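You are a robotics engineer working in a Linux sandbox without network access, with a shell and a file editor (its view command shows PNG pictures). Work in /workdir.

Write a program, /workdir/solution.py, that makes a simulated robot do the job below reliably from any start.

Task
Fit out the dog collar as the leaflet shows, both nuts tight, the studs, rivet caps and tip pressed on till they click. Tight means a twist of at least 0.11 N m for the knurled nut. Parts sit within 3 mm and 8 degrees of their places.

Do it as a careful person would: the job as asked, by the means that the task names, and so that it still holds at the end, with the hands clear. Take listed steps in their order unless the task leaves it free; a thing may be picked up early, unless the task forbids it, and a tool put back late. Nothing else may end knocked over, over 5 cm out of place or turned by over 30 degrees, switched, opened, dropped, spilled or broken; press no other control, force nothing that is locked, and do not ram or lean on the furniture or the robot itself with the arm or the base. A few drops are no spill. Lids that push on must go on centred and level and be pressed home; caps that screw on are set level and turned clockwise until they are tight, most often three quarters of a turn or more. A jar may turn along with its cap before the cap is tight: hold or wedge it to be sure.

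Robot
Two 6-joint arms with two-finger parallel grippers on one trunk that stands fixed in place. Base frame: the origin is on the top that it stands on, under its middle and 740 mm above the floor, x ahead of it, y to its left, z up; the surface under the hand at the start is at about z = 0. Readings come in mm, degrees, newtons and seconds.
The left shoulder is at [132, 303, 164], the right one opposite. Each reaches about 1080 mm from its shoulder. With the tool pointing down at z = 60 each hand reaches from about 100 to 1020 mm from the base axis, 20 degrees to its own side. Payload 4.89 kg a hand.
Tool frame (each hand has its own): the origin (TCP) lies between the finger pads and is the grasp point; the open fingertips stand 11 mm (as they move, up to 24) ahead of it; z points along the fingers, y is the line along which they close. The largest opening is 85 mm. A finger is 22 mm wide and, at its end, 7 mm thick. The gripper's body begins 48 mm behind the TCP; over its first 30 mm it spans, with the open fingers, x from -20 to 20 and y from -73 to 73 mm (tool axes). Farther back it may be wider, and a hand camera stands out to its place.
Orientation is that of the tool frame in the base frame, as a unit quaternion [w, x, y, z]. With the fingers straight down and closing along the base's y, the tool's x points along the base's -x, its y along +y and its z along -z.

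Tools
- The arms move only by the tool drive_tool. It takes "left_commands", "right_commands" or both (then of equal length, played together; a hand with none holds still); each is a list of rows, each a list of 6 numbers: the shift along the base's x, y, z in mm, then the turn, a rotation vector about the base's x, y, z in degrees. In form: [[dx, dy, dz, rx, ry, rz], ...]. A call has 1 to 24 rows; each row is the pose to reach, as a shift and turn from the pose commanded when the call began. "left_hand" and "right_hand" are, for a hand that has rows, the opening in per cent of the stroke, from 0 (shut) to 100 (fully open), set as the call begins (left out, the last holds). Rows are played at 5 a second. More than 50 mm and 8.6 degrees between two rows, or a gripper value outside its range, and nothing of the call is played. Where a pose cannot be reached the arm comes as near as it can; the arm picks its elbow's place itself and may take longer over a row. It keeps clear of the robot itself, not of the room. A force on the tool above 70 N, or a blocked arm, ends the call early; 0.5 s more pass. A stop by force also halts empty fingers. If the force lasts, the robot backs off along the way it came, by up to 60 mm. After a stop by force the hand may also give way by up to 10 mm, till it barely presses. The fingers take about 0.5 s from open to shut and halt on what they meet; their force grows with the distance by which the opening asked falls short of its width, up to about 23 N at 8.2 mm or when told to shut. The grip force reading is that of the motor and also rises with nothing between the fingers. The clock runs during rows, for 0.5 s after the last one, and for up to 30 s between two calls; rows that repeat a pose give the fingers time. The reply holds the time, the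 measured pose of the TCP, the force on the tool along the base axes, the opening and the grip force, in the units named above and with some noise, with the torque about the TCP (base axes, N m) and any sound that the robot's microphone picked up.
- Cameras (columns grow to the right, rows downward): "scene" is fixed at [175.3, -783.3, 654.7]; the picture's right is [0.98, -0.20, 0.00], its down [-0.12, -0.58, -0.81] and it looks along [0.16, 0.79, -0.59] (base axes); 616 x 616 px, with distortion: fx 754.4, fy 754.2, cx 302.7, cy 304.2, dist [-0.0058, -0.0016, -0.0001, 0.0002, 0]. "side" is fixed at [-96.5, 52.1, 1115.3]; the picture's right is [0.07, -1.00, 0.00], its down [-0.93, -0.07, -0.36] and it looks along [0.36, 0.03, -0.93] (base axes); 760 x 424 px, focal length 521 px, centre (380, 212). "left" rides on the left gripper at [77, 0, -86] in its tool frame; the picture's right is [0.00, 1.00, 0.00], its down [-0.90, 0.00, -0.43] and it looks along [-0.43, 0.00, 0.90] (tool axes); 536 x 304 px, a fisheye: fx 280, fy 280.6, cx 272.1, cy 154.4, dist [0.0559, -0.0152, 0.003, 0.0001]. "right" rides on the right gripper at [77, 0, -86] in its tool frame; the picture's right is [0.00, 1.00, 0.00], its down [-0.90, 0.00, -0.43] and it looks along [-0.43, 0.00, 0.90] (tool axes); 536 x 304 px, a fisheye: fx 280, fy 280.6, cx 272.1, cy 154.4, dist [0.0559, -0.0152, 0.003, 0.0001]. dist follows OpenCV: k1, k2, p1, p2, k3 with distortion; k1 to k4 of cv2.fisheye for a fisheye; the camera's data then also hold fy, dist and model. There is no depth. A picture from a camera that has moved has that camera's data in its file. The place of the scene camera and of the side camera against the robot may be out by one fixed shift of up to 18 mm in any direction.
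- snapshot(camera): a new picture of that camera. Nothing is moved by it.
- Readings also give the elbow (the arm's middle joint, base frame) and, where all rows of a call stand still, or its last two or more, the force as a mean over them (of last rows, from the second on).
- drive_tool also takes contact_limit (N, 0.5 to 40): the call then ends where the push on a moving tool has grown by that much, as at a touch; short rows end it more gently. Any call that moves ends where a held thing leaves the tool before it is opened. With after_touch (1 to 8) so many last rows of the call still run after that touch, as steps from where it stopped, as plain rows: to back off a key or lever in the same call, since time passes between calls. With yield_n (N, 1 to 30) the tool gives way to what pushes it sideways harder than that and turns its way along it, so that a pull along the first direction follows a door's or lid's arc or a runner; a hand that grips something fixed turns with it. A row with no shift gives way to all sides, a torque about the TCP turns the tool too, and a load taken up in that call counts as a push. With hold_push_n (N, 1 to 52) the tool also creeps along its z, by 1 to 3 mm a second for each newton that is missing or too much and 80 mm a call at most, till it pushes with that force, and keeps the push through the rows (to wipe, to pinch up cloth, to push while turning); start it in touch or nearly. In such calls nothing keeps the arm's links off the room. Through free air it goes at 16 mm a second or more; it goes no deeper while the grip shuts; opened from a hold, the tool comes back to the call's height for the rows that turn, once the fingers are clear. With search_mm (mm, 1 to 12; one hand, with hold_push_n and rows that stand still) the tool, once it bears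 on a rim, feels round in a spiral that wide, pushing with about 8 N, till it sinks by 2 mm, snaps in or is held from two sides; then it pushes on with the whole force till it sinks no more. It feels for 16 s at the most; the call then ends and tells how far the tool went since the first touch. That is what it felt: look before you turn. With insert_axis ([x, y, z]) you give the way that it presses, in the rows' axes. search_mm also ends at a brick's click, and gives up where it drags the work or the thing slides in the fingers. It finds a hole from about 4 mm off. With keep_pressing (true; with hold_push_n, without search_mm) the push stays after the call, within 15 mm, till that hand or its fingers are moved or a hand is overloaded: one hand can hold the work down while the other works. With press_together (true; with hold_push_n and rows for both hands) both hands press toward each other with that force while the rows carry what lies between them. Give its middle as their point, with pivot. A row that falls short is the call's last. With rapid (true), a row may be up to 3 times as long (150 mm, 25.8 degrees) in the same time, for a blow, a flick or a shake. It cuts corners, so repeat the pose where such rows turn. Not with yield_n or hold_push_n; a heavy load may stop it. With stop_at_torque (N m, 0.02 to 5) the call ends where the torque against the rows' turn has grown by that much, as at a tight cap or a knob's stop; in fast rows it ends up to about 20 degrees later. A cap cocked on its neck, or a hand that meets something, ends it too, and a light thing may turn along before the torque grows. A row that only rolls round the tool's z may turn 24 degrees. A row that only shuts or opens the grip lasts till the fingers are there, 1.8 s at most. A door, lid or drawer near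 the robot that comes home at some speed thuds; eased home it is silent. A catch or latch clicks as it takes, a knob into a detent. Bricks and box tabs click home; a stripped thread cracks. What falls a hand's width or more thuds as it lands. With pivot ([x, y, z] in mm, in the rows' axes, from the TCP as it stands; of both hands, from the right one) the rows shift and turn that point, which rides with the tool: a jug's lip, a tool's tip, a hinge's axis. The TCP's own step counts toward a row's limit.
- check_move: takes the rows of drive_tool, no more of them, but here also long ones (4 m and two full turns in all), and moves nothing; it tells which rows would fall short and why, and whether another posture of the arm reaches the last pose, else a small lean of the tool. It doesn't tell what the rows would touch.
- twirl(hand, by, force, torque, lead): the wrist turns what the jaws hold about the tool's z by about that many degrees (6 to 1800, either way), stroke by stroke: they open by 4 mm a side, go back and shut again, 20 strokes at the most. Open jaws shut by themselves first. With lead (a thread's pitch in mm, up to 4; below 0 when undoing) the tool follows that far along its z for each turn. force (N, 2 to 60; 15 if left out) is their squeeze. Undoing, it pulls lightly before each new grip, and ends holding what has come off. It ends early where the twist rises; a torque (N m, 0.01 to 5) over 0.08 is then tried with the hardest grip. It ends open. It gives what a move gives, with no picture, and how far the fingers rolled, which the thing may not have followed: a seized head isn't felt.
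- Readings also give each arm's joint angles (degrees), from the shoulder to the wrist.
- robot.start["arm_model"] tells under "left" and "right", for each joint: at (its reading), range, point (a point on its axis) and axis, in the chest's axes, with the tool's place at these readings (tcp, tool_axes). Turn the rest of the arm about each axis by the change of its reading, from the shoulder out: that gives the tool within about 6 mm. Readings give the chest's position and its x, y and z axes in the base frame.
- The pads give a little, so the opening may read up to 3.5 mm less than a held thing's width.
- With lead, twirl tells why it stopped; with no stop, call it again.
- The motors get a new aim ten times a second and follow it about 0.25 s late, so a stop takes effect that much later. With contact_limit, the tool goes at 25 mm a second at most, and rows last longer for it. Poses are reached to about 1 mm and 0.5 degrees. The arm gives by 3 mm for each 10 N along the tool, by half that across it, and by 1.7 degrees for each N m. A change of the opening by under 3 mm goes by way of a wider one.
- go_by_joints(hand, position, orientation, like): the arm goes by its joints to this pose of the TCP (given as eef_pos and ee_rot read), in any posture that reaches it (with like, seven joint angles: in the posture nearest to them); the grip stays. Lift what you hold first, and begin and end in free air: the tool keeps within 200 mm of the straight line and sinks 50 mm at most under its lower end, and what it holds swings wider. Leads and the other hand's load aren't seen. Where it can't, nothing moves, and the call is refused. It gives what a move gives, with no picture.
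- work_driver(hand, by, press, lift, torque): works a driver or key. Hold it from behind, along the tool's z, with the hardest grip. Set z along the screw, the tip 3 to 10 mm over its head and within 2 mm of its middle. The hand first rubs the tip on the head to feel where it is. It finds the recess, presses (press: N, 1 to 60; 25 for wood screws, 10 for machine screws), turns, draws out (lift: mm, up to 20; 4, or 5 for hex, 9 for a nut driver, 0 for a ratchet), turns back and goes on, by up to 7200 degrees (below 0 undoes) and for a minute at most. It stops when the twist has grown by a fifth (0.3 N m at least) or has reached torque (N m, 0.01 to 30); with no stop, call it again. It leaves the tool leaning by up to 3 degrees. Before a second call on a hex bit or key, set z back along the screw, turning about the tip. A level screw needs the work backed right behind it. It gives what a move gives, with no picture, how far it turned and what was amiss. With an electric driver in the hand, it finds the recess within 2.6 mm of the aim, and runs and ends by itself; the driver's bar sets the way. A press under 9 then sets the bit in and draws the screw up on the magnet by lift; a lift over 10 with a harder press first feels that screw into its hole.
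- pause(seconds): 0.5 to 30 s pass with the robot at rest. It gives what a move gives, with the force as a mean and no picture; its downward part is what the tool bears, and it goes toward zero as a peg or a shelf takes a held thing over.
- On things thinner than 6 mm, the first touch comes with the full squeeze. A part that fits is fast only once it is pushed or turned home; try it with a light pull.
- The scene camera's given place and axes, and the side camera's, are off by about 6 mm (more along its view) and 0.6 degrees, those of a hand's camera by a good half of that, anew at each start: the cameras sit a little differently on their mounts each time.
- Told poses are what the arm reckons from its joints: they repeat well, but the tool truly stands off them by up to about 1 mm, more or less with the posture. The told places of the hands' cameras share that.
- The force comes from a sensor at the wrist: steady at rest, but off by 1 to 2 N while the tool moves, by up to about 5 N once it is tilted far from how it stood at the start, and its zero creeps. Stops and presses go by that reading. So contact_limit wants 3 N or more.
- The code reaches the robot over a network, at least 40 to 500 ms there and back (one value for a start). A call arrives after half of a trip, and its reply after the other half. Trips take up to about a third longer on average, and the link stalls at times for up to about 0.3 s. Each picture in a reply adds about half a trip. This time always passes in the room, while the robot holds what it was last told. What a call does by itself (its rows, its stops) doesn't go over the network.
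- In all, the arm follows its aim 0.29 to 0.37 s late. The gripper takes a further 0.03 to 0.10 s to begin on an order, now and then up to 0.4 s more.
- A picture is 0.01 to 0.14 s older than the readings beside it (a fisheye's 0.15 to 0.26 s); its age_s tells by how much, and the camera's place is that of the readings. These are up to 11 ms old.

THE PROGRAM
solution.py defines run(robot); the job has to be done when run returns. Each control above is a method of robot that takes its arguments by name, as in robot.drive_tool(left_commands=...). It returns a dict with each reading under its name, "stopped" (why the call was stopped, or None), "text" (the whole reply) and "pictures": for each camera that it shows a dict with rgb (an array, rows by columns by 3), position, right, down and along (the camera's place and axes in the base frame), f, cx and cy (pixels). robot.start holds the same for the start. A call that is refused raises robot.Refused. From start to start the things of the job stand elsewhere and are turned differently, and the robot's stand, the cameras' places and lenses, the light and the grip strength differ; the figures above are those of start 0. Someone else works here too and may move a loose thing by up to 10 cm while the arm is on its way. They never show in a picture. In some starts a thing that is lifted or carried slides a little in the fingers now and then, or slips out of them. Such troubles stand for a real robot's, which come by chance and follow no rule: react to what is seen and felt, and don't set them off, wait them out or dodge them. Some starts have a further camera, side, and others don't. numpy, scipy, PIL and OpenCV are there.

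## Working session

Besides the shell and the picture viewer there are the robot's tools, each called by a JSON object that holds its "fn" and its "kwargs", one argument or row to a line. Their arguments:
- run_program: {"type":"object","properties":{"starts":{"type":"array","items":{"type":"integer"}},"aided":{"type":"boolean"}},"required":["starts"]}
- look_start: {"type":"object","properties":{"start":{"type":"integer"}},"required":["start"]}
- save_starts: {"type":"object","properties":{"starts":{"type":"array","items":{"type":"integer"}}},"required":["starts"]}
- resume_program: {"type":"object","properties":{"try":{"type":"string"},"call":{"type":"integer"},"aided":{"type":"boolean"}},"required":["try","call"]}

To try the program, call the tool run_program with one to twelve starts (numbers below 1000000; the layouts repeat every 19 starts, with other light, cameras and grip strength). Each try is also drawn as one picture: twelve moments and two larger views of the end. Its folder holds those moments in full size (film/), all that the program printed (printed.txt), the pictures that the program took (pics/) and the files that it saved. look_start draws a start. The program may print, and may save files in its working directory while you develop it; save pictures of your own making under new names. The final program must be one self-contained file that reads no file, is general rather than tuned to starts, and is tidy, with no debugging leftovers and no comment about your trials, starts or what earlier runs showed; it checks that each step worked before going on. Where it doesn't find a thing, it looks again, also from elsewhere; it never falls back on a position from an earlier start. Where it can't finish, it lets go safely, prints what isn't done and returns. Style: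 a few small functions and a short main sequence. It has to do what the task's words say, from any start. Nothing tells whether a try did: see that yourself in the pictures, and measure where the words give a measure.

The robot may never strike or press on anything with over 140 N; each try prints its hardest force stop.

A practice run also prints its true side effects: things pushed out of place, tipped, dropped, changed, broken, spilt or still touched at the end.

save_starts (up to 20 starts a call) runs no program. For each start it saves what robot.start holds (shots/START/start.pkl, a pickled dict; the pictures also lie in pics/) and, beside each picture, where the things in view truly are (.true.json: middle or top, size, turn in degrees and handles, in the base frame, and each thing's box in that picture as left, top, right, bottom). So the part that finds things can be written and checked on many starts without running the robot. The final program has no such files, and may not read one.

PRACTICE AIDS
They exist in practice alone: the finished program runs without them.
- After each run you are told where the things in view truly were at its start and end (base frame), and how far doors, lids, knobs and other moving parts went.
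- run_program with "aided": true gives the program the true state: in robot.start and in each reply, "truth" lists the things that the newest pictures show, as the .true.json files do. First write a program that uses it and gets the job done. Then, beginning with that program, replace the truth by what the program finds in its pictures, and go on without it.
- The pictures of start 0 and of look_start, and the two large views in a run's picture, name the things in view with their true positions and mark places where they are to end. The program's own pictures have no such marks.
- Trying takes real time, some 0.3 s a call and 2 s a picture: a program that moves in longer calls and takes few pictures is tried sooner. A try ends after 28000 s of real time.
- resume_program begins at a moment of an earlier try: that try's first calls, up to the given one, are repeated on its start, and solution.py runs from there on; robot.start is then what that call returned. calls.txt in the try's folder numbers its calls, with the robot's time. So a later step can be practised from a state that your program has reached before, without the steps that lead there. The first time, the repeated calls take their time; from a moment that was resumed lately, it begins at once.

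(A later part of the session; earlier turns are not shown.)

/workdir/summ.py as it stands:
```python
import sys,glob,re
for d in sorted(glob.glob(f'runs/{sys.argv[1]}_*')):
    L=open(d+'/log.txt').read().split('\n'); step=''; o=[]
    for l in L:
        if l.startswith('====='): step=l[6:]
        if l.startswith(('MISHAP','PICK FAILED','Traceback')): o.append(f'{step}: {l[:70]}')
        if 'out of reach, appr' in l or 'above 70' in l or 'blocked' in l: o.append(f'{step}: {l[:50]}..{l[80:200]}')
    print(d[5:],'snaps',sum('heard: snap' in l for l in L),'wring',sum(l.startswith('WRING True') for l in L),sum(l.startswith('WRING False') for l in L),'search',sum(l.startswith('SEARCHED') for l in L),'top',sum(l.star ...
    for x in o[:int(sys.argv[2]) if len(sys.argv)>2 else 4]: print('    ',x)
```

{"fn": "run_program", "kwargs": {
  "starts": [178,179,180,181,182,183,184,185,186,187,188,189],
  "aided": true
}}

```text
start 178: the program ran to its end; ended at 2219 s after 1637 calls; force stops 0; side effects: none; picture: runs/026_start178/film.png
truly, at the start (base frame, mm): buckle middle [265.0, 78.0, 16.0], turned -110.0 degrees; lead ring middle [243.0, 18.0, 16.0], turned -110.0 degrees; cover tab middle [242.0, -64.0, 16.0], turned -110.0 degrees; name plate middle [190.0, -45.0, 15.0], turned -110.0 degrees; knurled nut middle [506.0, -18.0, 5.0], turned -65.0 degrees; rivet cap middle [484.0, 102.0, 5.0], turned -63.0 degrees; knurled nut middle [369.0, 181.0, 5.0], turned 67.0 degrees; rivet cap middle [191.0, -207.0, 5.0], turned 48.0 degrees; stone stud middle [481.0, -113.0, 7.0], turned 89.0 degrees; cone stud middle [531.0, -196.0, 9.0], turned 32.0 degrees; stone stud middle [296.0, -169.0, 7.0], turned 83.0 degrees; stone stud middle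 [188.0, -453.0, 7.0], turned -155.0 degrees; cone stud middle [451.0, -170.0, 9.0], turned -73.0 degrees; stone stud middle [495.0, -177.0, 7.0], turned 58.0 degrees; strap tip middle [270.0, -223.0, 5.0], turned -156.0 degrees; pattern card middle [617.0, 23.0, 76.0], turned -84.0 degrees
truly, at the end (base frame, mm): buckle middle [394.0, 88.0, 20.0], turned 91.0 degrees; lead ring middle [394.0, -22.0, 20.0], turned -90.0 degrees; cover tab middle [396.0, 33.0, 25.0], turned 90.0 degrees; name plate middle [395.0, -181.0, 19.0], turned 90.0 degrees; knurled nut middle [395.0, 54.0, 33.0], turned 44.0 degrees; rivet cap middle [395.0, -149.0, 25.0], turned 26.0 degrees; knurled nut middle [395.0, 10.0, 33.0], turned 176.0 degrees; rivet cap middle [395.0, -213.0, 25.0], turned 76.0 degrees; stone stud middle [392.0, -105.0, 24.0], turned -120.0 degrees; cone stud middle [395.0, -274.0, 26.0], turned 121.0 degrees; stone stud middle [395.0, -242.0, 24.0], turned 172.0 degrees; stone stud middle [395.0, -120.0, 24.0], turned -65.0 degrees; cone stud middle [395.0, -88.0, 26.0], turned 16.0 degrees; stone stud middle [395.0, -56.0, 24.0], turned 118.0 degrees; strap tip middle [270.0, -223.0, 5.0], turned -156.0 degrees; parts rest middle [237.0, 2.0, 7.0], turned -110.0 degrees
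Stopped: no teal stud could be taken up. Not fitted: teal stud, strap tip
real 1930 from 03:08:46

start 179: the program ran to its end; ended at 822 s after 460 calls; force stops 0; side effects: none; picture: runs/026_start179/film.png
truly, at the start (base frame, mm): buckle middle [183.0, 302.0, 16.0], turned -90.0 degrees; lead ring middle [183.0, 238.0, 16.0], turned -90.0 degrees; cover tab middle [210.0, 160.0, 16.0], turned -90.0 degrees; name plate middle [154.0, 161.0, 15.0], turned -90.0 degrees; knurled nut middle [220.0, 367.0, 5.0], turned -38.0 degrees; rivet cap middle [365.0, 103.0, 5.0], turned 110.0 degrees; knurled nut middle [393.0, 292.0, 5.0], turned -156.0 degrees; rivet cap middle [49.0, 220.0, 5.0], turned -55.0 degrees; stone stud middle [397.0, -10.0, 7.0], turned 165.0 degrees; cone stud middle [405.0, 181.0, 9.0], turned -179.0 degrees; stone stud middle [124.0, 61.0, 7.0], turned 85.0 degrees; stone stud middle [80.0, 104.0, 7.0], turned 78.0 degrees; cone stud middle [116.0, -90.0, 9.0], turned 59.0 degrees; stone stud middle [172.0, -159.0, 7.0], turned -164.0 degrees; strap tip middle [416.0, 11.0, 5.0], turned 36.0 degrees; letter n type middle [340.0, 510.0, 13.0], turned -94.0 degrees
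truly, at the end (base frame, mm): buckle middle [296.0, 288.0, 20.0], turned 89.0 degrees; lead ring middle [297.0, 178.0, 20.0], turned -90.0 degrees; cover tab middle [295.0, 233.0, 25.0], turned 90.0 degrees; name plate middle [295.0, 19.0, 19.0], turned 91.0 degrees; knurled nut middle [295.0, 210.0, 33.0], turned 58.0 degrees; rivet cap middle [295.0, -13.0, 25.0], turned -160.0 degrees; knurled nut middle [295.0, 254.0, 33.0], turned -46.0 degrees; rivet cap middle [295.0, 51.0, 25.0], turned 33.0 degrees; stone stud middle [295.0, -106.0, 24.0], turned -134.0 degrees; cone stud middle [295.0, 112.0, 26.0], turned -89.0 degrees; stone stud middle [295.0, 80.0, 24.0], turned -169.0 degrees; stone stud middle [295.0, -42.0, 24.0], turned 168.0 degrees; cone stud middle [295.0, -74.0, 26.0], turned 57.0 degrees; stone stud middle [295.0, 144.0, 24.0], turned -74.0 degrees; strap tip middle [296.0, -205.0, 18.0], turned -90.0 degrees; collar strap middle [295.0, 47.0, 22.0], turned -90.0 degrees
real 901 from 03:08:51

start 180: the program ran to its end; ended at 1166 s after 589 calls; force stops 0; side effects: none; picture: runs/026_start180/film.png
truly, at the start (base frame, mm): buckle middle [270.0, 286.0, 16.0], turned -89.0 degrees; lead ring middle [271.0, 222.0, 16.0], turned -89.0 degrees; cover tab middle [300.0, 145.0, 16.0], turned -89.0 degrees; name plate middle [244.0, 144.0, 15.0], turned -89.0 degrees; knurled nut middle [155.0, 218.0, 5.0], turned 90.0 degrees; rivet cap middle [343.0, 45.0, 5.0], turned 30.0 degrees; knurled nut middle [473.0, 276.0, 5.0], turned 19.0 degrees; rivet cap middle [349.0, 186.0, 5.0], turned 154.0 degrees; stone stud middle [228.0, 2.0, 7.0], turned -122.0 degrees; cone stud middle [414.0, -324.0, 9.0],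 turned 119.0 degrees; stone stud middle [197.0, -274.0, 7.0], turned 15.0 degrees; stone stud middle [523.0, 132.0, 7.0], turned -69.0 degrees; cone stud middle [174.0, -70.0, 9.0], turned -113.0 degrees; stone stud middle [527.0, 45.0, 7.0], turned 26.0 degrees; strap tip middle [144.0, -226.0, 5.0], turned 162.0 degrees; leaflet middle [585.0, -303.0, 133.0], turned -98.0 degrees
truly, at the end (base frame, mm): buckle middle [394.0, 289.0, 20.0], turned 90.0 degrees; lead ring middle [393.0, 178.0, 20.0], turned -90.0 degrees; cover tab middle [394.0, 231.0, 25.0], turned 90.0 degrees; name plate middle [395.0, 19.0, 19.0], turned 90.0 degrees; knurled nut middle [395.0, 210.0, 33.0], turned 174.0 degrees; rivet cap middle [395.0, 51.0, 25.0], turned 120.0 degrees; knurled nut middle [395.0, 254.0, 33.0], turned 124.0 degrees; rivet cap middle [395.0, -13.0, 25.0], turned -116.0 degrees; stone stud middle [395.0, -106.0, 24.0], turned 42.0 degrees; cone stud middle [395.0, 112.0, 26.0], turned -151.0 degrees; stone stud middle [395.0, 80.0, 24.0], turned 74.0 degrees; stone stud middle [395.0, -42.0, 24.0], turned 21.0 degrees; cone stud middle [395.0, -74.0, 26.0], turned -98.0 degrees; stone stud middle [395.0, 144.0, 24.0], turned 85.0 degrees; strap tip middle [395.0, -205.0, 19.0], turned -90.0 degrees; collar strap middle [395.0, 47.0, 22.0], turned -90.0 degrees
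real 1111 from 03:09:44

start 181: the program ran to its end; ended at 855 s after 476 calls; force stops 0; side effects: none; picture: runs/026_start181/film.png
truly, at the start (base frame, mm): buckle middle [244.0, 197.0, 16.0], turned -77.0 degrees; lead ring middle [258.0, 135.0, 16.0], turned -77.0 degrees; cover tab middle [303.0, 65.0, 16.0], turned -77.0 degrees; name plate middle [248.0, 53.0, 15.0], turned -77.0 degrees; knurled nut middle [446.0, 282.0, 5.0], turned -27.0 degrees; rivet cap middle [509.0, -55.0, 5.0], turned 30.0 degrees; knurled nut middle [471.0, -62.0, 5.0], turned 64.0 degrees; rivet cap middle [301.0, -197.0, 5.0], turned -62.0 degrees; stone stud middle [333.0, -93.0, 7.0], turned -73.0 degrees; cone stud middle [302.0, -151.0, 9.0], turned -7.0 degrees; stone stud middle [126.0, -162.0, 7.0], turned -140.0 degrees; stone stud middle [142.0, 97.0, 7.0], turned -41.0 degrees; cone stud middle [257.0, -254.0, 9.0], turned 59.0 degrees; stone stud middle [161.0, -96.0, 7.0], turned 159.0 degrees; strap tip middle [274.0, -51.0, 5.0], turned 138.0 degrees; leaflet middle [603.0, -357.0, 133.0], turned -96.0 degrees
truly, at the end (base frame, mm): buckle middle [394.0, 188.0, 20.0], turned 90.0 degrees; lead ring middle [392.0, 77.0, 20.0], turned -90.0 degrees; cover tab middle [395.0, 132.0, 25.0], turned 90.0 degrees; name plate middle [395.0, -81.0, 19.0], turned 90.0 degrees; knurled nut middle [395.0, 110.0, 33.0], turned 80.0 degrees; rivet cap middle [395.0, -49.0, 25.0], turned 119.0 degrees; knurled nut middle [395.0, 154.0, 33.0], turned 173.0 degrees; rivet cap middle [395.0, -113.0, 25.0], turned 27.0 degrees; stone stud middle [395.0, -206.0, 24.0], turned 17.0 degrees; cone stud middle [395.0, -174.0, 26.0], turned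 83.0 degrees; stone stud middle [395.0, -142.0, 24.0], turned -50.0 degrees; stone stud middle [395.0, -20.0, 24.0], turned 48.0 degrees; cone stud middle [395.0, 12.0, 26.0], turned 149.0 degrees; stone stud middle [395.0, 44.0, 24.0], turned -110.0 degrees; strap tip middle [395.0, -305.0, 18.0], turned -91.0 degrees; collar strap middle [395.0, -53.0, 22.0], turned -90.0 degrees
real 866 from 03:08:10

start 182: the program ran to its end; ended at 942 s after 679 calls; force stops 0; side effects: none; picture: runs/026_start182/film.png
truly, at the start (base frame, mm): buckle middle [244.0, 258.0, 16.0], turned -87.0 degrees; lead ring middle [247.0, 194.0, 16.0], turned -87.0 degrees; cover tab middle [279.0, 118.0, 16.0], turned -87.0 degrees; name plate middle [223.0, 115.0, 15.0], turned -87.0 degrees; knurled nut middle [501.0, 173.0, 5.0], turned -89.0 degrees; rivet cap middle [467.0, -131.0, 5.0], turned -153.0 degrees; knurled nut middle [336.0, 77.0, 5.0], turned -116.0 degrees; rivet cap middle [297.0, -23.0, 5.0], turned -107.0 degrees; stone stud middle [242.0, -83.0, 7.0], turned 30.0 degrees; cone stud middle [276.0, -151.0, 9.0], turned -103.0 degrees; stone stud middle [100.0, -167.0, 7.0], turned -11.0 degrees; stone stud middle [207.0, -233.0, 7.0], turned -143.0 degrees; cone stud middle [278.0, -89.0, 9.0], turned -140.0 degrees; stone stud middle [190.0, -336.0, 7.0], turned -62.0 degrees; strap tip middle [256.0, -197.0, 5.0], turned 87.0 degrees; leaflet middle [602.0, -306.0, 133.0], turned -91.0 degrees
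truly, at the end (base frame, mm): buckle middle [396.0, 240.0, 20.0], turned 90.0 degrees; lead ring middle [395.0, 129.0, 20.0], turned -90.0 degrees; cover tab middle [396.0, 184.0, 25.0], turned 90.0 degrees; name plate middle [396.0, -29.0, 19.0], turned 90.0 degrees; knurled nut middle [395.0, 205.0, 33.0], turned 31.0 degrees; rivet cap middle [395.0, -62.0, 25.0], turned -62.0 degrees; knurled nut middle [395.0, 161.0, 33.0], turned 3.0 degrees; rivet cap middle [395.0, 2.0, 25.0], turned -92.0 degrees; stone stud middle [395.0, 95.0, 24.0], turned 120.0 degrees; cone stud middle [395.0, 63.0, 26.0], turned -14.0 degrees; stone stud middle [395.0, 31.0, 24.0], turned 124.0 degrees; stone stud middle [395.0, -91.0, 24.0], turned -54.0 degrees; cone stud middle [395.0, -123.0, 26.0], turned -50.0 degrees; stone stud middle [395.0, -155.0, 24.0], turned -2.0 degrees; strap tip middle [396.0, -253.0, 19.0], turned -90.0 degrees; collar strap middle [395.0, -2.0, 22.0], turned -90.0 degrees
real 941 from 03:09:43

start 183: the program ran to its end; ended at 895 s after 590 calls; force stops 0; side effects: none; picture: runs/026_start183/film.png
truly, at the start (base frame, mm): buckle middle [171.0, 179.0, 16.0], turned -67.0 degrees; lead ring middle [196.0, 120.0, 16.0], turned -67.0 degrees; cover tab middle [252.0, 60.0, 16.0], turned -67.0 degrees; name plate middle [200.0, 38.0, 15.0], turned -67.0 degrees; knurled nut middle [251.0, 296.0, 5.0], turned 92.0 degrees; rivet cap middle [478.0, -44.0, 5.0], turned 105.0 degrees; knurled nut middle [492.0, 181.0, 5.0], turned 79.0 degrees; rivet cap middle [286.0, -74.0, 5.0], turned -39.0 degrees; stone stud middle [324.0, 2.0, 7.0], turned 169.0 degrees; cone stud middle [162.0, -198.0, 9.0], turned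 8.0 degrees; stone stud middle [271.0, -116.0, 7.0], turned -154.0 degrees; stone stud middle [467.0, -264.0, 7.0], turned 131.0 degrees; cone stud middle [363.0, -323.0, 9.0], turned 176.0 degrees; stone stud middle [478.0, 16.0, 7.0], turned -6.0 degrees; strap tip middle [174.0, -74.0, 5.0], turned -175.0 degrees; leaflet middle [618.0, -333.0, 133.0], turned -87.0 degrees
truly, at the end (base frame, mm): buckle middle [394.0, 239.0, 20.0], turned 91.0 degrees; lead ring middle [395.0, 129.0, 20.0], turned -89.0 degrees; cover tab middle [395.0, 183.0, 25.0], turned 90.0 degrees; name plate middle [395.0, -29.0, 19.0], turned 90.0 degrees; knurled nut middle [395.0, 161.0, 33.0], turned -153.0 degrees; rivet cap middle [395.0, 2.0, 25.0], turned -165.0 degrees; knurled nut middle [395.0, 205.0, 33.0], turned -165.0 degrees; rivet cap middle [395.0, -62.0, 25.0], turned 50.0 degrees; stone stud middle [395.0, -155.0, 24.0], turned -102.0 degrees; cone stud middle [395.0, -123.0, 26.0], turned 99.0 degrees; stone stud middle [395.0, 31.0, 24.0], turned -64.0 degrees; stone stud middle [395.0, -91.0, 24.0], turned -139.0 degrees; cone stud middle [395.0, 63.0, 26.0], turned -95.0 degrees; stone stud middle [395.0, 95.0, 24.0], turned 84.0 degrees; strap tip middle [396.0, -253.0, 18.0], turned -90.0 degrees; collar strap middle [395.0, -2.0, 22.0], turned -90.0 degrees
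real 944 from 03:08:51

start 184: the program ran to its end; ended at 1370 s after 752 calls; force stops 0; side effects: none; picture: runs/026_start184/film.png
truly, at the start (base frame, mm): buckle middle [161.0, 285.0, 16.0], turned -95.0 degrees; lead ring middle [155.0, 221.0, 16.0], turned -95.0 degrees; cover tab middle [176.0, 141.0, 16.0], turned -95.0 degrees; name plate middle [120.0, 147.0, 15.0], turned -95.0 degrees; knurled nut middle [353.0, 84.0, 5.0], turned 143.0 degrees; rivet cap middle [392.0, 293.0, 5.0], turned -87.0 degrees; knurled nut middle [382.0, 202.0, 5.0], turned -7.0 degrees; rivet cap middle [227.0, 408.0, 5.0], turned -75.0 degrees; stone stud middle [83.0, -19.0, 7.0], turned 144.0 degrees; cone stud middle [403.0, 36.0, 9.0], turned 9.0 degrees; stone stud middle [183.0, -84.0, 7.0], turned -31.0 degrees; stone stud middle [403.0, 112.0, 7.0], turned -126.0 degrees; cone stud middle [59.0, 147.0, 9.0], turned -114.0 degrees; stone stud middle [166.0, 29.0, 7.0], turned 41.0 degrees; strap tip middle [190.0, -24.0, 5.0], turned -20.0 degrees; pattern card middle [534.0, 214.0, 76.0], turned -92.0 degrees
truly, at the end (base frame, mm): buckle middle [295.0, 290.0, 20.0], turned -90.0 degrees; lead ring middle [297.0, 180.0, 20.0], turned -90.0 degrees; cover tab middle [295.0, 233.0, 25.0], turned 90.0 degrees; name plate middle [295.0, 21.0, 19.0], turned 90.0 degrees; knurled nut middle [295.0, 212.0, 33.0], turned -102.0 degrees; rivet cap middle [295.0, 53.0, 25.0], turned 3.0 degrees; knurled nut middle [295.0, 256.0, 33.0], turned 109.0 degrees; rivet cap middle [295.0, -11.0, 25.0], turned 45.0 degrees; stone stud middle [295.0, 146.0, 24.0], turned 101.0 degrees; cone stud middle [295.0, -72.0, 26.0], turned 99.0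 degrees; stone stud middle [295.0, -40.0, 24.0], turned 60.0 degrees; stone stud middle [295.0, 82.0, 24.0], turned -36.0 degrees; cone stud middle [295.0, 114.0, 26.0], turned -24.0 degrees; stone stud middle [295.0, -104.0, 24.0], turned 131.0 degrees; strap tip middle [295.0, -203.0, 18.0], turned -90.0 degrees; collar strap middle [295.0, 48.0, 22.0], turned -90.0 degrees
real 1301 from 03:08:07

start 185: the program ran to its end; ended at 966 s after 679 calls; force stops 0; side effects: none; picture: runs/026_start185/film.png
truly, at the start (base frame, mm): buckle middle [205.0, 144.0, 16.0], turned -121.0 degrees; lead ring middle [171.0, 89.0, 16.0], turned -121.0 degrees; cover tab middle [154.0, 8.0, 16.0], turned -121.0 degrees; name plate middle [107.0, 37.0, 15.0], turned -121.0 degrees; knurled nut middle [405.0, 115.0, 5.0], turned -149.0 degrees; rivet cap middle [210.0, -123.0, 5.0], turned 151.0 degrees; knurled nut middle [448.0, 97.0, 5.0], turned -129.0 degrees; rivet cap middle [128.0, -196.0, 5.0], turned 100.0 degrees; stone stud middle [410.0, 5.0, 7.0], turned 159.0 degrees; cone stud middle [274.0, -107.0, 9.0], turned -66.0 degrees; stone stud middle [198.0, -89.0, 7.0], turned -26.0 degrees; stone stud middle [13.0, -117.0, 7.0], turned -119.0 degrees; cone stud middle [421.0, -45.0, 9.0], turned -159.0 degrees; stone stud middle [249.0, -162.0, 7.0], turned -77.0 degrees; strap tip middle [329.0, -388.0, 5.0], turned 48.0 degrees; leaflet middle [536.0, -312.0, 133.0], turned -96.0 degrees
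truly, at the end (base frame, mm): buckle middle [344.0, 239.0, 20.0], turned 90.0 degrees; lead ring middle [343.0, 129.0, 20.0], turned -89.0 degrees; cover tab middle [344.0, 183.0, 25.0], turned 89.0 degrees; name plate middle [345.0, -29.0, 19.0], turned 90.0 degrees; knurled nut middle [345.0, 161.0, 33.0], turned -40.0 degrees; rivet cap middle [345.0, 2.0, 25.0], turned -118.0 degrees; knurled nut middle [345.0, 205.0, 33.0], turned -19.0 degrees; rivet cap middle [345.0, -62.0, 25.0], turned -104.0 degrees; stone stud middle [345.0, 95.0, 24.0], turned -110.0 degrees; cone stud middle [345.0, -123.0, 26.0], turned 23.0 degrees; stone stud middle [345.0, 31.0, 24.0], turned 64.0 degrees; stone stud middle [345.0, -91.0, 24.0], turned -28.0 degrees; cone stud middle [345.0, 63.0, 26.0], turned -69.0 degrees; stone stud middle [345.0, -155.0, 24.0], turned 14.0 degrees; strap tip middle [346.0, -253.0, 18.0], turned -90.0 degrees; collar strap middle [345.0, -2.0, 22.0], turned -90.0 degrees
real 1005 from 03:09:38

start 186: the program ran to its end; ended at 1026 s after 699 calls; force stops 0; side effects: none; picture: runs/026_start186/film.png
truly, at the start (base frame, mm): buckle middle [277.0, 79.0, 16.0], turned -89.0 degrees; lead ring middle [278.0, 15.0, 16.0], turned -89.0 degrees; cover tab middle [307.0, -62.0, 16.0], turned -89.0 degrees; name plate middle [251.0, -63.0, 15.0], turned -89.0 degrees; knurled nut middle [407.0, 201.0, 5.0], turned 83.0 degrees; rivet cap middle [196.0, 62.0, 5.0], turned -123.0 degrees; knurled nut middle [254.0, 190.0, 5.0], turned 119.0 degrees; rivet cap middle [136.0, -147.0, 5.0], turned 140.0 degrees; stone stud middle [298.0, -360.0, 7.0], turned 156.0 degrees; cone stud middle [244.0, -226.0, 9.0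], turned 2.0 degrees; stone stud middle [222.0, -273.0, 7.0], turned -119.0 degrees; stone stud middle [177.0, -403.0, 7.0], turned -95.0 degrees; cone stud middle [156.0, -46.0, 9.0], turned -78.0 degrees; stone stud middle [293.0, -215.0, 7.0], turned -87.0 degrees; strap tip middle [111.0, -301.0, 5.0], turned -106.0 degrees; pattern card middle [642.0, -15.0, 76.0], turned -87.0 degrees
truly, at the end (base frame, mm): buckle middle [394.0, 89.0, 20.0], turned 90.0 degrees; lead ring middle [393.0, -21.0, 20.0], turned -90.0 degrees; cover tab middle [394.0, 33.0, 25.0], turned 90.0 degrees; name plate middle [394.0, -180.0, 19.0], turned 90.0 degrees; knurled nut middle [395.0, 55.0, 33.0], turned -159.0 degrees; rivet cap middle [395.0, -212.0, 25.0], turned -96.0 degrees; knurled nut middle [395.0, 11.0, 33.0], turned -122.0 degrees; rivet cap middle [395.0, -148.0, 25.0], turned 156.0 degrees; stone stud middle [395.0, -55.0, 24.0], turned -113.0 degrees; cone stud middle [395.0, -273.0, 26.0], turned 92.0 degrees; stone stud middle [395.0, -119.0, 24.0], turned -29.0 degrees; stone stud middle [395.0, -241.0, 24.0], turned -6.0 degrees; cone stud middle [395.0, -87.0, 26.0], turned 14.0 degrees; stone stud middle [395.0, -305.0, 24.0], turned 3.0 degrees; strap tip middle [396.0, -404.0, 18.0], turned -90.0 degrees; parts rest middle [278.0, -3.0, 7.0], turned -89.0 degrees
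real 1045 from 03:09:35

start 187: the program ran to its end; ended at 1048 s after 649 calls; force stops 0; side effects: none; picture: runs/026_start187/film.png
truly, at the start (base frame, mm): buckle middle [270.0, 222.0, 16.0], turned -90.0 degrees; lead ring middle [270.0, 158.0, 16.0], turned -90.0 degrees; cover tab middle [298.0, 80.0, 16.0], turned -90.0 degrees; name plate middle [242.0, 80.0, 15.0], turned -90.0 degrees; knurled nut middle [480.0, 6.0, 5.0], turned -31.0 degrees; rivet cap middle [114.0, 66.0, 5.0], turned -3.0 degrees; knurled nut middle [492.0, -124.0, 5.0], turned 74.0 degrees; rivet cap middle [474.0, 80.0, 5.0], turned 35.0 degrees; stone stud middle [480.0, -196.0, 7.0], turned 125.0 degrees; cone stud middle [521.0, 80.0, 9.0], turned 67.0 degrees; stone stud middle [177.0, -106.0, 7.0], turned 161.0 degrees; stone stud middle [237.0, -86.0, 7.0], turned 47.0 degrees; cone stud middle [253.0, -257.0, 9.0], turned 55.0 degrees; stone stud middle [134.0, -127.0, 7.0], turned 136.0 degrees; strap tip middle [322.0, -388.0, 5.0], turned 73.0 degrees; leaflet middle [623.0, -309.0, 133.0], turned -92.0 degrees
truly, at the end (base frame, mm): buckle middle [396.0, 188.0, 20.0], turned 90.0 degrees; lead ring middle [397.0, 77.0, 20.0], turned -90.0 degrees; cover tab middle [396.0, 131.0, 25.0], turned 90.0 degrees; name plate middle [395.0, -81.0, 19.0], turned 89.0 degrees; knurled nut middle [395.0, 110.0, 33.0], turned 72.0 degrees; rivet cap middle [395.0, -113.0, 25.0], turned 104.0 degrees; knurled nut middle [395.0, 154.0, 33.0], turned 179.0 degrees; rivet cap middle [395.0, -49.0, 25.0], turned 125.0 degrees; stone stud middle [395.0, -206.0, 24.0], turned -146.0 degrees; cone stud middle [395.0, 12.0, 26.0], turned 158.0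 degrees; stone stud middle [395.0, -142.0, 24.0], turned -164.0 degrees; stone stud middle [395.0, -20.0, 24.0], turned 137.0 degrees; cone stud middle [395.0, -174.0, 26.0], turned 50.0 degrees; stone stud middle [395.0, 44.0, 24.0], turned -135.0 degrees; strap tip middle [395.0, -305.0, 18.0], turned -90.0 degrees; collar strap middle [395.0, -53.0, 22.0], turned -90.0 degrees
real 992 from 03:08:09

start 188: the program ran to its end; ended at 868 s after 445 calls; force stops 0; side effects: none; picture: runs/026_start188/film.png
truly, at the start (base frame, mm): buckle middle [275.0, 202.0, 16.0], turned -90.0 degrees; lead ring middle [275.0, 138.0, 16.0], turned -90.0 degrees; cover tab middle [303.0, 60.0, 16.0], turned -90.0 degrees; name plate middle [247.0, 60.0, 15.0], turned -90.0 degrees; knurled nut middle [506.0, 239.0, 5.0], turned 171.0 degrees; rivet cap middle [463.0, 46.0, 5.0], turned 88.0 degrees; knurled nut middle [472.0, 184.0, 5.0], turned -136.0 degrees; rivet cap middle [273.0, -173.0, 5.0], turned -168.0 degrees; stone stud middle [481.0, 112.0, 7.0], turned 105.0 degrees; cone stud middle [152.0, 86.0, 9.0], turned -153.0 degrees; stone stud middle [297.0, -263.0, 7.0], turned -57.0 degrees; stone stud middle [134.0, -57.0, 7.0], turned -48.0 degrees; cone stud middle [221.0, -206.0, 9.0], turned -42.0 degrees; stone stud middle [307.0, -37.0, 7.0], turned -134.0 degrees; strap tip middle [296.0, -88.0, 5.0], turned -16.0 degrees; pattern card middle [594.0, 520.0, 76.0], turned -90.0 degrees
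truly, at the end (base frame, mm): buckle middle [393.0, 189.0, 20.0], turned 90.0 degrees; lead ring middle [393.0, 78.0, 20.0], turned -90.0 degrees; cover tab middle [394.0, 131.0, 25.0], turned 90.0 degrees; name plate middle [395.0, -81.0, 19.0], turned 90.0 degrees; knurled nut middle [395.0, 110.0, 33.0], turned -75.0 degrees; rivet cap middle [395.0, -49.0, 25.0], turned 178.0 degrees; knurled nut middle [395.0, 154.0, 33.0], turned -20.0 degrees; rivet cap middle [395.0, -113.0, 25.0], turned -77.0 degrees; stone stud middle [395.0, 44.0, 24.0], turned -165.0 degrees; cone stud middle [395.0, 12.0, 26.0], turned -63.0 degrees; stone stud middle [395.0, -20.0, 24.0], turned 32.0 degrees; stone stud middle [395.0, -142.0, 24.0], turned 27.0 degrees; cone stud middle [395.0, -174.0, 26.0], turned 49.0 degrees; stone stud middle [395.0, -206.0, 24.0], turned -44.0 degrees; strap tip middle [396.0, -305.0, 18.0], turned -90.0 degrees; collar strap middle [395.0, -53.0, 22.0], turned -90.0 degrees
real 889 from 03:08:35

start 189: the program ran to its end; ended at 1016 s after 920 calls; force stops 0; side effects: none; picture: runs/026_start189/film.png
truly, at the start (base frame, mm): buckle middle [185.0, 363.0, 16.0], turned -97.0 degrees; lead ring middle [178.0, 299.0, 16.0], turned -97.0 degrees; cover tab middle [197.0, 219.0, 16.0], turned -97.0 degrees; name plate middle [141.0, 225.0, 15.0], turned -97.0 degrees; knurled nut middle [80.0, 234.0, 5.0], turned 26.0 degrees; rivet cap middle [191.0, 58.0, 5.0], turned -169.0 degrees; knurled nut middle [147.0, 133.0, 5.0], turned 22.0 degrees; rivet cap middle [73.0, 135.0, 5.0], turned 49.0 degrees; stone stud middle [413.0, 118.0, 7.0], turned -10.0 degrees; cone stud middle [224.0, -327.0, 9.0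], turned -80.0 degrees; stone stud middle [219.0, 10.0, 7.0], turned 155.0 degrees; stone stud middle [257.0, -283.0, 7.0], turned -56.0 degrees; cone stud middle [198.0, -100.0, 9.0], turned 54.0 degrees; stone stud middle [113.0, -183.0, 7.0], turned 101.0 degrees; strap tip middle [164.0, 16.0, 5.0], turned 93.0 degrees; leaflet middle [518.0, -184.0, 133.0], turned -90.0 degrees
truly, at the end (base frame, mm): buckle middle [296.0, 339.0, 20.0], turned -90.0 degrees; lead ring middle [296.0, 229.0, 20.0], turned -90.0 degrees; cover tab middle [296.0, 283.0, 25.0], turned 91.0 degrees; name plate middle [295.0, 71.0, 19.0], turned -90.0 degrees; knurled nut middle [295.0, 306.0, 33.0], turned 145.0 degrees; rivet cap middle [295.0, 103.0, 25.0], turned -79.0 degrees; knurled nut middle [295.0, 262.0, 33.0], turned 131.0 degrees; rivet cap middle [295.0, 39.0, 25.0], turned 155.0 degrees; stone stud middle [295.0, 196.0, 24.0], turned 79.0 degrees; cone stud middle [295.0, 164.0, 26.0], turned -6.0 degrees; stone stud middle [295.0, 10.0, 24.0], turned -115.0 degrees; stone stud middle [295.0, 132.0, 24.0], turned 33.0 degrees; cone stud middle [295.0, -22.0, 26.0], turned 144.0 degrees; stone stud middle [295.0, -54.0, 24.0], turned -168.0 degrees; strap tip middle [294.0, -153.0, 20.0], turned -90.0 degrees; collar strap middle [295.0, 98.0, 22.0], turned -90.0 degrees
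real 1089 from 03:08:03
```

```bash
cd /workdir && python3 summ.py 026 8 | cut -c1-170; grep -h DROPPED runs/026_*/log.txt
```

```text
026_start178 snaps 7 wring 4 0 search 0 top 0 again 63 down 0
     teal stud -95: MISHAP the part slipped out of the fingers
     teal stud 155: PICK FAILED no teal stud is there [-87.72, -476.2, 0.0, 0.0, 0.0]
     teal stud 155: PICK FAILED no teal stud is there [398.48, -20.63, 19.0, 0.0, 0.0]
     teal stud 155: PICK FAILED the teal stud was missed [399.86, 90.87, 19.0, 0.0, 0.0]
     teal stud 155: PICK FAILED no teal stud is there [200.91, -17.24, 13.0, 0.0, 0.0]
     teal stud 155: PICK FAILED no teal stud is there [198.07, -19.96, 5.0, 0.0, 0.0]
     teal stud 155: PICK FAILED no teal stud is there [382.89, 89.74, 19.0, 0.0, 0.0]
     teal stud 155: PICK FAILED no teal stud is there [251.09, -36.37, 5.0, 0.0, 0.0]
026_start179 snaps 9 wring 4 0 search 1 top 1 again 1 down 0
     cone stud 123: PICK FAILED no cone stud is there [116.61, -89.31, 0.0, 0.0, 0.0]
026_start180 snaps 9 wring 4 0 search 1 top 0 again 12 down 3
     lead ring -129: MISHAP the lead ring does not go on
     rivet cap 62: PICK FAILED the rivet cap was missed [348.62, 184.48, 0.0, 0.0, 0.0]
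     rivet cap 62: PICK FAILED no rivet cap is there [196.07, -271.56, 0.0, 0.0, 0.0]
     rivet cap 62: PICK FAILED no rivet cap is there [288.13, 101.06, 0.0, 0.0, 0.0]
     rivet cap 62: PICK FAILED no rivet cap is there [315.04, 100.68, 0.0, 0.0, 0.0]
     rivet cap 62: PICK FAILED no rivet cap is there [243.79, 169.98, 5.0, 0.0, 0.0]
     rivet cap 62: PICK FAILED no rivet cap is there [245.53, 173.06, 13.0, 0.0, 0.0]
     rivet cap 62: PICK FAILED no rivet cap is there [245.39, 99.48, 0.0, 0.0, 0.0]
026_start181 snaps 9 wring 4 0 search 2 top 1 again 0 down 0
026_start182 snaps 9 wring 4 0 search 2 top 0 again 1 down 0
     rivet cap -2: PICK FAILED no rivet cap is there [466.59, -130.92, 0.0, 0.0, 0.0]
026_start183 snaps 9 wring 4 0 search 1 top 1 again 0 down 0
026_start184 snaps 9 wring 4 0 search 2 top 1 again 16 down 1
     buckle -239: MISHAP the part slipped out of the fingers
     buckle -239: PICK FAILED no buckle is there [193.76, 284.17, 0.0, 86.02, 0.0]
     buckle -239: PICK FAILED no buckle is there [194.16, 287.73, 0.0, 86.17, 0.0]
     buckle -239: PICK FAILED the buckle was missed [195.64, 285.07, 5.0, 84.96, 0.0]
     buckle -239: PICK FAILED no buckle is there [194.95, 357.4, 0.0, 85.69, 0.0]
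     buckle -239: PICK FAILED no buckle is there [197.21, 280.81, 13.0, 83.02, 0.0]
     buckle -239: PICK FAILED no buckle is there [211.95, 286.46, 0.0, 86.17, 0.0]
     buckle -239: PICK FAILED no buckle is there [176.37, 290.27, 0.0, 86.17, 0.0]
026_start185 snaps 9 wring 4 0 search 1 top 1 again 10 down 2
     rivet cap 62: PICK FAILED no rivet cap is there [127.77, -196.1, 0.0, 0.0, 0.0]
026_start186 snaps 9 wring 4 0 search 2 top 1 again 11 down 2
     lead ring -129: MISHAP the lead ring has slid in the fingers
     rivet cap -2: PICK FAILED no rivet cap is there [196.7, 62.57, 0.0, 0.0, 0.0]
026_start187 snaps 9 wring 4 0 search 1 top 1 again 5 down 2
     red stud 91: PICK FAILED no red stud is there [177.86, -106.08, 0.0, 0.0, 0.0]
     cone stud 123: MISHAP the cone stud has slid in the fingers
     cone stud 123: MISHAP the part slipped out of the fingers
026_start188 snaps 9 wring 4 0 search 1 top 1 again 0 down 0
026_start189 snaps 9 wring 4 0 search 1 top 0 again 11 down 2
     buckle -239: MISHAP the part slipped out of the fingers
     knurled nut -205:   #231 415.0 12 r [294.6, 303.7, 54.1] -113 F [-0...3.9 right hand out of reach, approached as far as the arm can: row 11 (row 11: joint 6 at its e
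     name plate 30: MISHAP the part slipped out of the fingers
     rivet cap 62: PICK FAILED no rivet cap is there [73.0, 133.9, 0.0, 0.0, 0.0]
DROPPED teal stud [394.6, -77.2, 72.1] [395.0, -107.0, 24.0] tilt 117 uv [-43.0, 0.0]
DROPPED teal stud [394.7, 145.9, 69.3] [335.0, 146.0, 7.0] tilt 0 uv [-96.0, -60.0]
DROPPED buckle [244.2, 284.9, 71.6] [195.0, 286.0, 8.0] tilt 0 uv [-237.0, -100.0]
DROPPED name plate [239.9, 100.8, 71.7] [238.0, 103.0, 10.0] tilt 12 uv [-54.0, -57.0]
DROPPED strap tip [240.2, -100.4, 72.5] [242.0, -24.0, 10.0] tilt 15 uv [73.0, -53.0]
DROPPED cone stud [394.9, -180.0, 68.3] [395.0, -174.0, 27.0] tilt 0 uv [123.0, 0.0]
DROPPED buckle [295.9, 337.8, 47.9] [296.0, 339.0, 20.0] tilt 0 uv [-240.0, 0.0]
DROPPED name plate [240.8, 130.3, 71.8] [236.0, 139.0, 10.0] tilt 12 uv [-40.0, -60.0]
```

```bash
cd /workdir && grep -n -A14 "===== strap tip" runs/026_start189/log.txt | head -3; tail -22 runs/026_start189/log.txt | cut -c1-230; grep -n -B3 -A6 "joint 6" runs/026_start189/log.txt | cut -c1-250
```

```text
696:===== strap tip 250
697-  #894 964.2 1 r [295.0, -44.0, 92.5] 89 F [-0.3, 0.3, -0.5] Mz -0.01 w 46.8 0.0 
698-PLAN [165.97, 10.31, 25.76, -85.21, -11.0] w38 a0 t0 cost 1.7
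  #904 981.4 1 r [165.1, 10.5, 25.9] -87 F [0.1, 0.2, 0.3] Mz 0.0 w 46.8 0.1 
  #905 982.6 1 r [165.1, 10.5, 25.9] -87 F [0.0, 0.4, 0.6] Mz -0.01 w 37.9 34.9 
  #906 984.1 4 r [165.1, 10.7, 41.2] -87 F [-0.1, 0.4, -0.9] Mz -0.01 w 37.9 34.4 
  #907 989.7 24 r [239.6, -120.2, 71.5] 62 F [0.0, 0.9, -0.1] Mz 0.0 w 37.9 34.9 
  #908 992.1 8 r [294.6, -145.7, 63.3] 90 F [-0.3, 0.8, 0.1] Mz 0.01 w 37.9 35.3 
  #909 picture 95
HELD strap tip fit 0.63 [-0.37, -0.53, -0.01] -0.82 [0.63, 0.22, 0.52, 0.17] [294.37, -151.52, 41.45, -90.05, 0.0] TRUE strap tip [295.0, -155.0, 44.0] yaw -90.0 tilt 1 [38.0, 50.0]
STRAP 0.67 [0.46, -0.23, -0.0, 0.01, 0.02]
  #910 994.4 6 r [296.0, -145.2, 50.2] 90 F [0.6, 0.7, -0.3] Mz 0.0 w 37.9 35.0 
  #911 996.7 12 r [295.7, -145.4, 42.9] 90 F [0.4, 1.0, -0.5] Mz 0.0 w 37.9 34.5 stopped in row 9 (right hand): the force on the tool changed by as much as was asked; the commanded pose now lies on the row's lin
LOWERED 4 [0.01, 0.53, 4.67, 0.22, 0.4] False
  #912 998.1 6 r [295.7, -145.4, 42.9] 90 F [0.3, 0.7, 0.5] Mz -0.01 w 37.9 34.4 stopped in row 4 (right hand): the force on the tool changed by as much as was asked; the commanded pose now lies on the row's lin
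LOWERED 4 [0.01, 0.53, 4.67, 0.22, 0.4] False
  #913 1007.1 1 r [294.3, -141.6, 38.3] 90 F [1.1, -0.6, 0.4] Mz -0.01 w 37.9 35.2 the right tool went since the first touch: [-1.3, 4.2, -4.2] / heard: snap / stopped in row 1 (right hand): it sank and bears agai
SEARCHED [-1.39, 4.33, 0.07, 0.14, 1.3] True
  #914 1008.3 1 r [294.2, -141.6, 38.2] 90 F [0.3, 0.2, -0.3] Mz -0.01 w 47.2 0.0 
  #915 1009.7 3 r [294.3, -141.6, 48.2] 90 F [-0.3, 0.4, -0.8] Mz -0.02 w 47.2 0.1 
  #916 1011.0 3 r [293.8, -140.9, 88.4] 90 F [0.9, 0.5, -0.7] Mz -0.02 w 47.2 0.1 
  #917 picture 96
STRAP 0.66 [0.12, 0.06, 0.12, -0.07, -0.01]
SEATED strap tip True 0.86 [-0.15, 1.32, 0.08] [295.1, -150.61, 17.16, -90.13, 0.0] TRUE strap tip [294.0, -153.0, 20.0] yaw -90.0 tilt 4 [13.0, 27.0]
  #918 1015.7 18 r [330.3, 0.2, 249.8] 0 F [0.3, 0.3, -0.5] Mz 0.0 w 47.2 0.1 
286-  #228 407.5 1 r [297.3, 303.1, 55.1] -114 F [-0.1, 0.6, -0.2] Mz 0.0 w 25.6 0.2 
287-  #229 410.9 13 r [293.1, 304.7, 54.8] 134 F [0.3, 0.5, -0.2] Mz -0.01 w 25.6 0.2 
288-  #230 412.0 1 r [293.7, 305.3, 55.1] 134 F [1.9, 2.4, 0.0] Mz -0.02 w 18.0 34.1 
289:  #231 415.0 12 r [294.6, 303.7, 54.1] -113 F [-0.2, -0.1, 0.0] Mz 0.01 w 18.0 33.9 right hand out of reach, approached as far as the arm can: row 11 (row 11: joint 6 at its end (1 is at the shoulder); short by 1.0
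290-STROKE 7 False TRUE knurled nut [295.0, 305.0, 33.0] yaw -27.0 tilt 1 [28.0, 39.0]
291-  #232 416.6 1 r [294.6, 303.7, 54.1] -113 F [0.0, 0.6, -0.1] Mz 0.0 w 25.9 0.1 
292-  #233 420.0 13 r [295.4, 303.8, 53.9] 135 F [0.2, 0.5, 0.1] Mz 0.0 w 25.9 0.1 
293-  #234 421.1 1 r [295.5, 303.8, 54.0] 135 F [0.4, 0.7, 0.6] Mz -0.01 w 17.6 35.0 
294-  #235 423.7 12 r [295.1, 304.4, 53.8] -44 F [-0.3, 0.3, 0.1] Mz -0.16 w 17.6 34.9 stopped in row 10 (right hand): the torque grew by the amount asked; the commanded pose is now the measured one
295-STROKE 8 True TRUE knurled nut [295.0, 304.0, 33.0] yaw 150.0 tilt 0 [27.0, 38.0]
```

```bash
cd /workdir && awk '/===== lead ring/,/===== cover tab/' runs/026_start180/log.txt | cut -c1-220 | head -60
```

```text
===== lead ring -129
  #55 140.5 1 r [395.3, 288.7, 87.8] -90 F [0.0, 0.1, -0.1] Mz -0.02 w 53.4 0.1 
PLAN [270.98, 227.29, 31.91, -88.13, 0.0] w44 a0 t0 cost 1.76
  #57 143.2 6 r [271.2, 227.0, 126.8] -88 F [0.0, 0.2, -0.1] Mz 0.0 w 53.4 0.0 
  #58 picture 17
LOCATE lead ring 0.94 [270.47, 221.29, 13.0, 270.22, 0.0] TRUE lead ring [271.0, 222.0, 16.0] yaw -89.0 tilt 0 [13.0, 18.0]
PLAN [270.44, 227.29, 31.91, -89.78, 0.0] w44 a0 t0 cost 1.8
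  #60 146.1 2 r [270.4, 226.9, 127.3] -90 F [0.6, 0.9, -0.4] Mz 0.0 w 53.4 0.0 
  #61 150.1 15 r [270.4, 227.7, 59.9] -90 F [-0.3, 1.2, 0.8] Mz 0.0 w 53.4 0.0 
  #62 picture 18
LOCATE lead ring 0.93 [270.94, 220.82, 13.0, 270.83, 0.0] TRUE lead ring [271.0, 222.0, 16.0] yaw -89.0 tilt 0 [13.0, 18.0]
  #63 154.2 9 r [270.9, 226.7, 31.8] -89 F [0.5, 0.4, 0.5] Mz 0.01 w 53.4 0.1 
  #64 155.3 1 r [270.9, 226.7, 31.9] -89 F [0.3, 0.7, 0.4] Mz 0.01 w 53.4 0.0 
  #65 156.7 1 r [270.9, 226.7, 31.9] -89 F [0.2, 0.1, 0.5] Mz 0.01 w 44.1 41.5 
  #66 158.5 4 r [270.9, 226.5, 46.6] -89 F [0.4, 1.0, -0.2] Mz -0.01 w 44.1 41.5 
  #67 160.8 7 r [395.2, 184.4, 61.6] -90 F [0.0, 0.7, -0.1] Mz 0.0 w 44.1 42.1 
  #68 picture 19
HELD lead ring fit 0.45 [-0.34, 0.18, -0.0] 0.58 [0.45, 0.47, 0.46, 0.51] [395.33, 177.69, 42.58, -90.01, 0.0] TRUE lead ring [395.0, 180.0, 45.0] yaw -90.0 tilt 1 [42.0, 48.0]
STRAP 0.68 [0.2, -0.11, -0.17, 0.08, -0.05]
  #69 163.7 6 r [394.3, 184.7, 47.8] -90 F [0.5, 1.0, -0.1] Mz 0.0 w 44.1 42.1 
  #70 166.3 12 r [394.3, 184.6, 39.4] -90 F [0.1, -0.6, -0.4] Mz 0.0 w 44.1 42.6 stopped in row 9 (right hand): the force on the tool changed by as much as was asked; the commanded pose now lies on the row's lin
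LOWERED 4 [-0.34, 0.18, 3.77, 0.41, -0.16] False
  #71 167.9 6 r [394.3, 184.5, 39.2] -90 F [-0.3, -0.3, 0.7] Mz 0.0 w 44.1 41.1 stopped in row 4 (right hand): the force on the tool changed by as much as was asked; the commanded pose now lies on the row's lin
LOWERED 4 [-0.34, 0.08, 3.57, 0.41, -0.16] False
MISHAP the lead ring does not go on
===== lead ring -129
ROOM 46.0 [294.0, 48.0, 0.0, 0.0, 0.0]
PLAN [288.0, 48.0, 22.21, 0.0, 0.0] w44 a0 t0 cost 0.0
  #74 173.2 18 r [288.0, 48.0, 41.0] 0 F [0.6, 1.1, -0.3] Mz -0.01 w 44.1 41.6 
  #75 177.6 20 r [289.0, 48.7, 22.1] 0 F [0.0, 0.4, 0.6] Mz -0.01 w 44.1 41.8 stopped in row 17 (right hand): the force on the tool changed by as much as was asked; the commanded pose now lies on the row's li
LOWERED 3 [0.8, 0.7, 3.18, 0.11, -0.34] False
  #76 178.9 1 r [289.0, 48.7, 22.1] 0 F [-0.3, 0.4, 0.3] Mz 0.0 w 53.4 0.1 
  #77 180.2 1 r [289.0, 48.7, 22.1] 0 F [0.1, 0.5, 0.2] Mz 0.0 w 53.4 0.0 
PLAN [288.0, 48.0, 22.21, 0.0, 0.0] w44 a0 t0 cost 1.5
  #79 182.5 5 r [288.1, 47.2, 117.5] 0 F [1.1, 1.2, -0.9] Mz 0.0 w 53.4 0.0 
  #80 picture 20
LOCATE lead ring 0.95 [294.0, 48.0, 0.0, 359.7, 0.0] TRUE lead ring [294.0, 49.0, 3.0] yaw 0.0 tilt 0 [0.0, 5.0]
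PLAN [288.0, 48.03, 22.21, -0.3, 0.0] w44 a0 t0 cost 1.51
  #82 185.7 2 r [287.9, 48.4, 117.2] 0 F [1.3, 0.3, -0.7] Mz -0.01 w 53.4 0.0 
  #83 189.7 15 r [288.1, 47.8, 49.9] 0 F [0.9, 0.7, 0.3] Mz 0.0 w 53.4 0.0 
  #84 picture 21
LOCATE lead ring 0.93 [294.0, 48.0, 0.0, 0.0, 0.0] TRUE lead ring [294.0, 49.0, 3.0] yaw 0.0 tilt 0 [0.0, 5.0]
  #85 193.3 8 r [288.2, 48.0, 21.9] 0 F [0.6, 0.6, 0.3] Mz 0.0 w 53.4 0.1 
  #86 194.5 1 r [288.2, 48.0, 21.9] 0 F [0.1, 0.9, -0.2] Mz 0.01 w 53.4 0.0 
  #87 195.9 1 r [288.2, 48.0, 22.0] 0 F [0.3, 0.9, 0.3] Mz 0.0 w 44.1 41.1 
  #88 197.6 4 r [288.0, 47.9, 37.2] 0 F [-0.1, 0.8, -0.6] Mz -0.01 w 44.1 41.8 
  #89 202.2 18 r [394.9, 183.7, 64.1] -90 F [0.6, 0.0, -0.1] Mz 0.01 w 44.1 41.9 
  #90 picture 22
HELD lead ring fit 0.49 [0.5, 0.83, -0.0] -1.41 [0.49, 0.55, 0.47, 0.43] [395.0, 177.36, 42.15, -90.01, 0.0] TRUE lead ring [395.0, 179.0, 45.0] yaw -90.0 tilt 0 [42.0, 47.0]
STRAP 0.71 [0.35, -0.08, -0.04, 0.06, -0.04]
  #91 205.1 6 r [394.4, 183.3, 50.9] -90 F [0.5, 0.7, 0.4] Mz 0.0 w 44.1 42.3 
  #92 208.4 12 r [394.4, 184.2, 39.1] -90 F [0.1, -0.2, 3.1] Mz 0.01 w 44.1 41.7 
LOWERED 4 [-0.17, 0.31, 0.2, 0.0, -0.08] False
  #93 210.4 1 r [394.4, 183.9, 36.9] -90 F [0.1, 0.1, 0.1] Mz 0.0 w 52.6 0.0 
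  #94 212.0 3 r [394.4, 183.9, 47.4] -90 F [0.4, 0.5, -0.4] Mz -0.01 w 52.6 0.0 
  #95 213.6 3 r [394.4, 183.7, 87.6] -90 F [-0.1, 0.7, -0.7] Mz 0.0 w 52.6 0.1 
  #96 picture 23
STRAP 0.74 [0.09, -0.08, -0.23, 0.01, -0.05]
SEATED lead ring False 0.8 [-0.61, 0.07, -0.01] [394.82, 178.49, 16.66, -89.99, 0.0] TRUE lead ring [394.0, 179.0, 20.0] yaw -90.0 tilt 0 [17.0, 22.0]
===== cover tab -183
```

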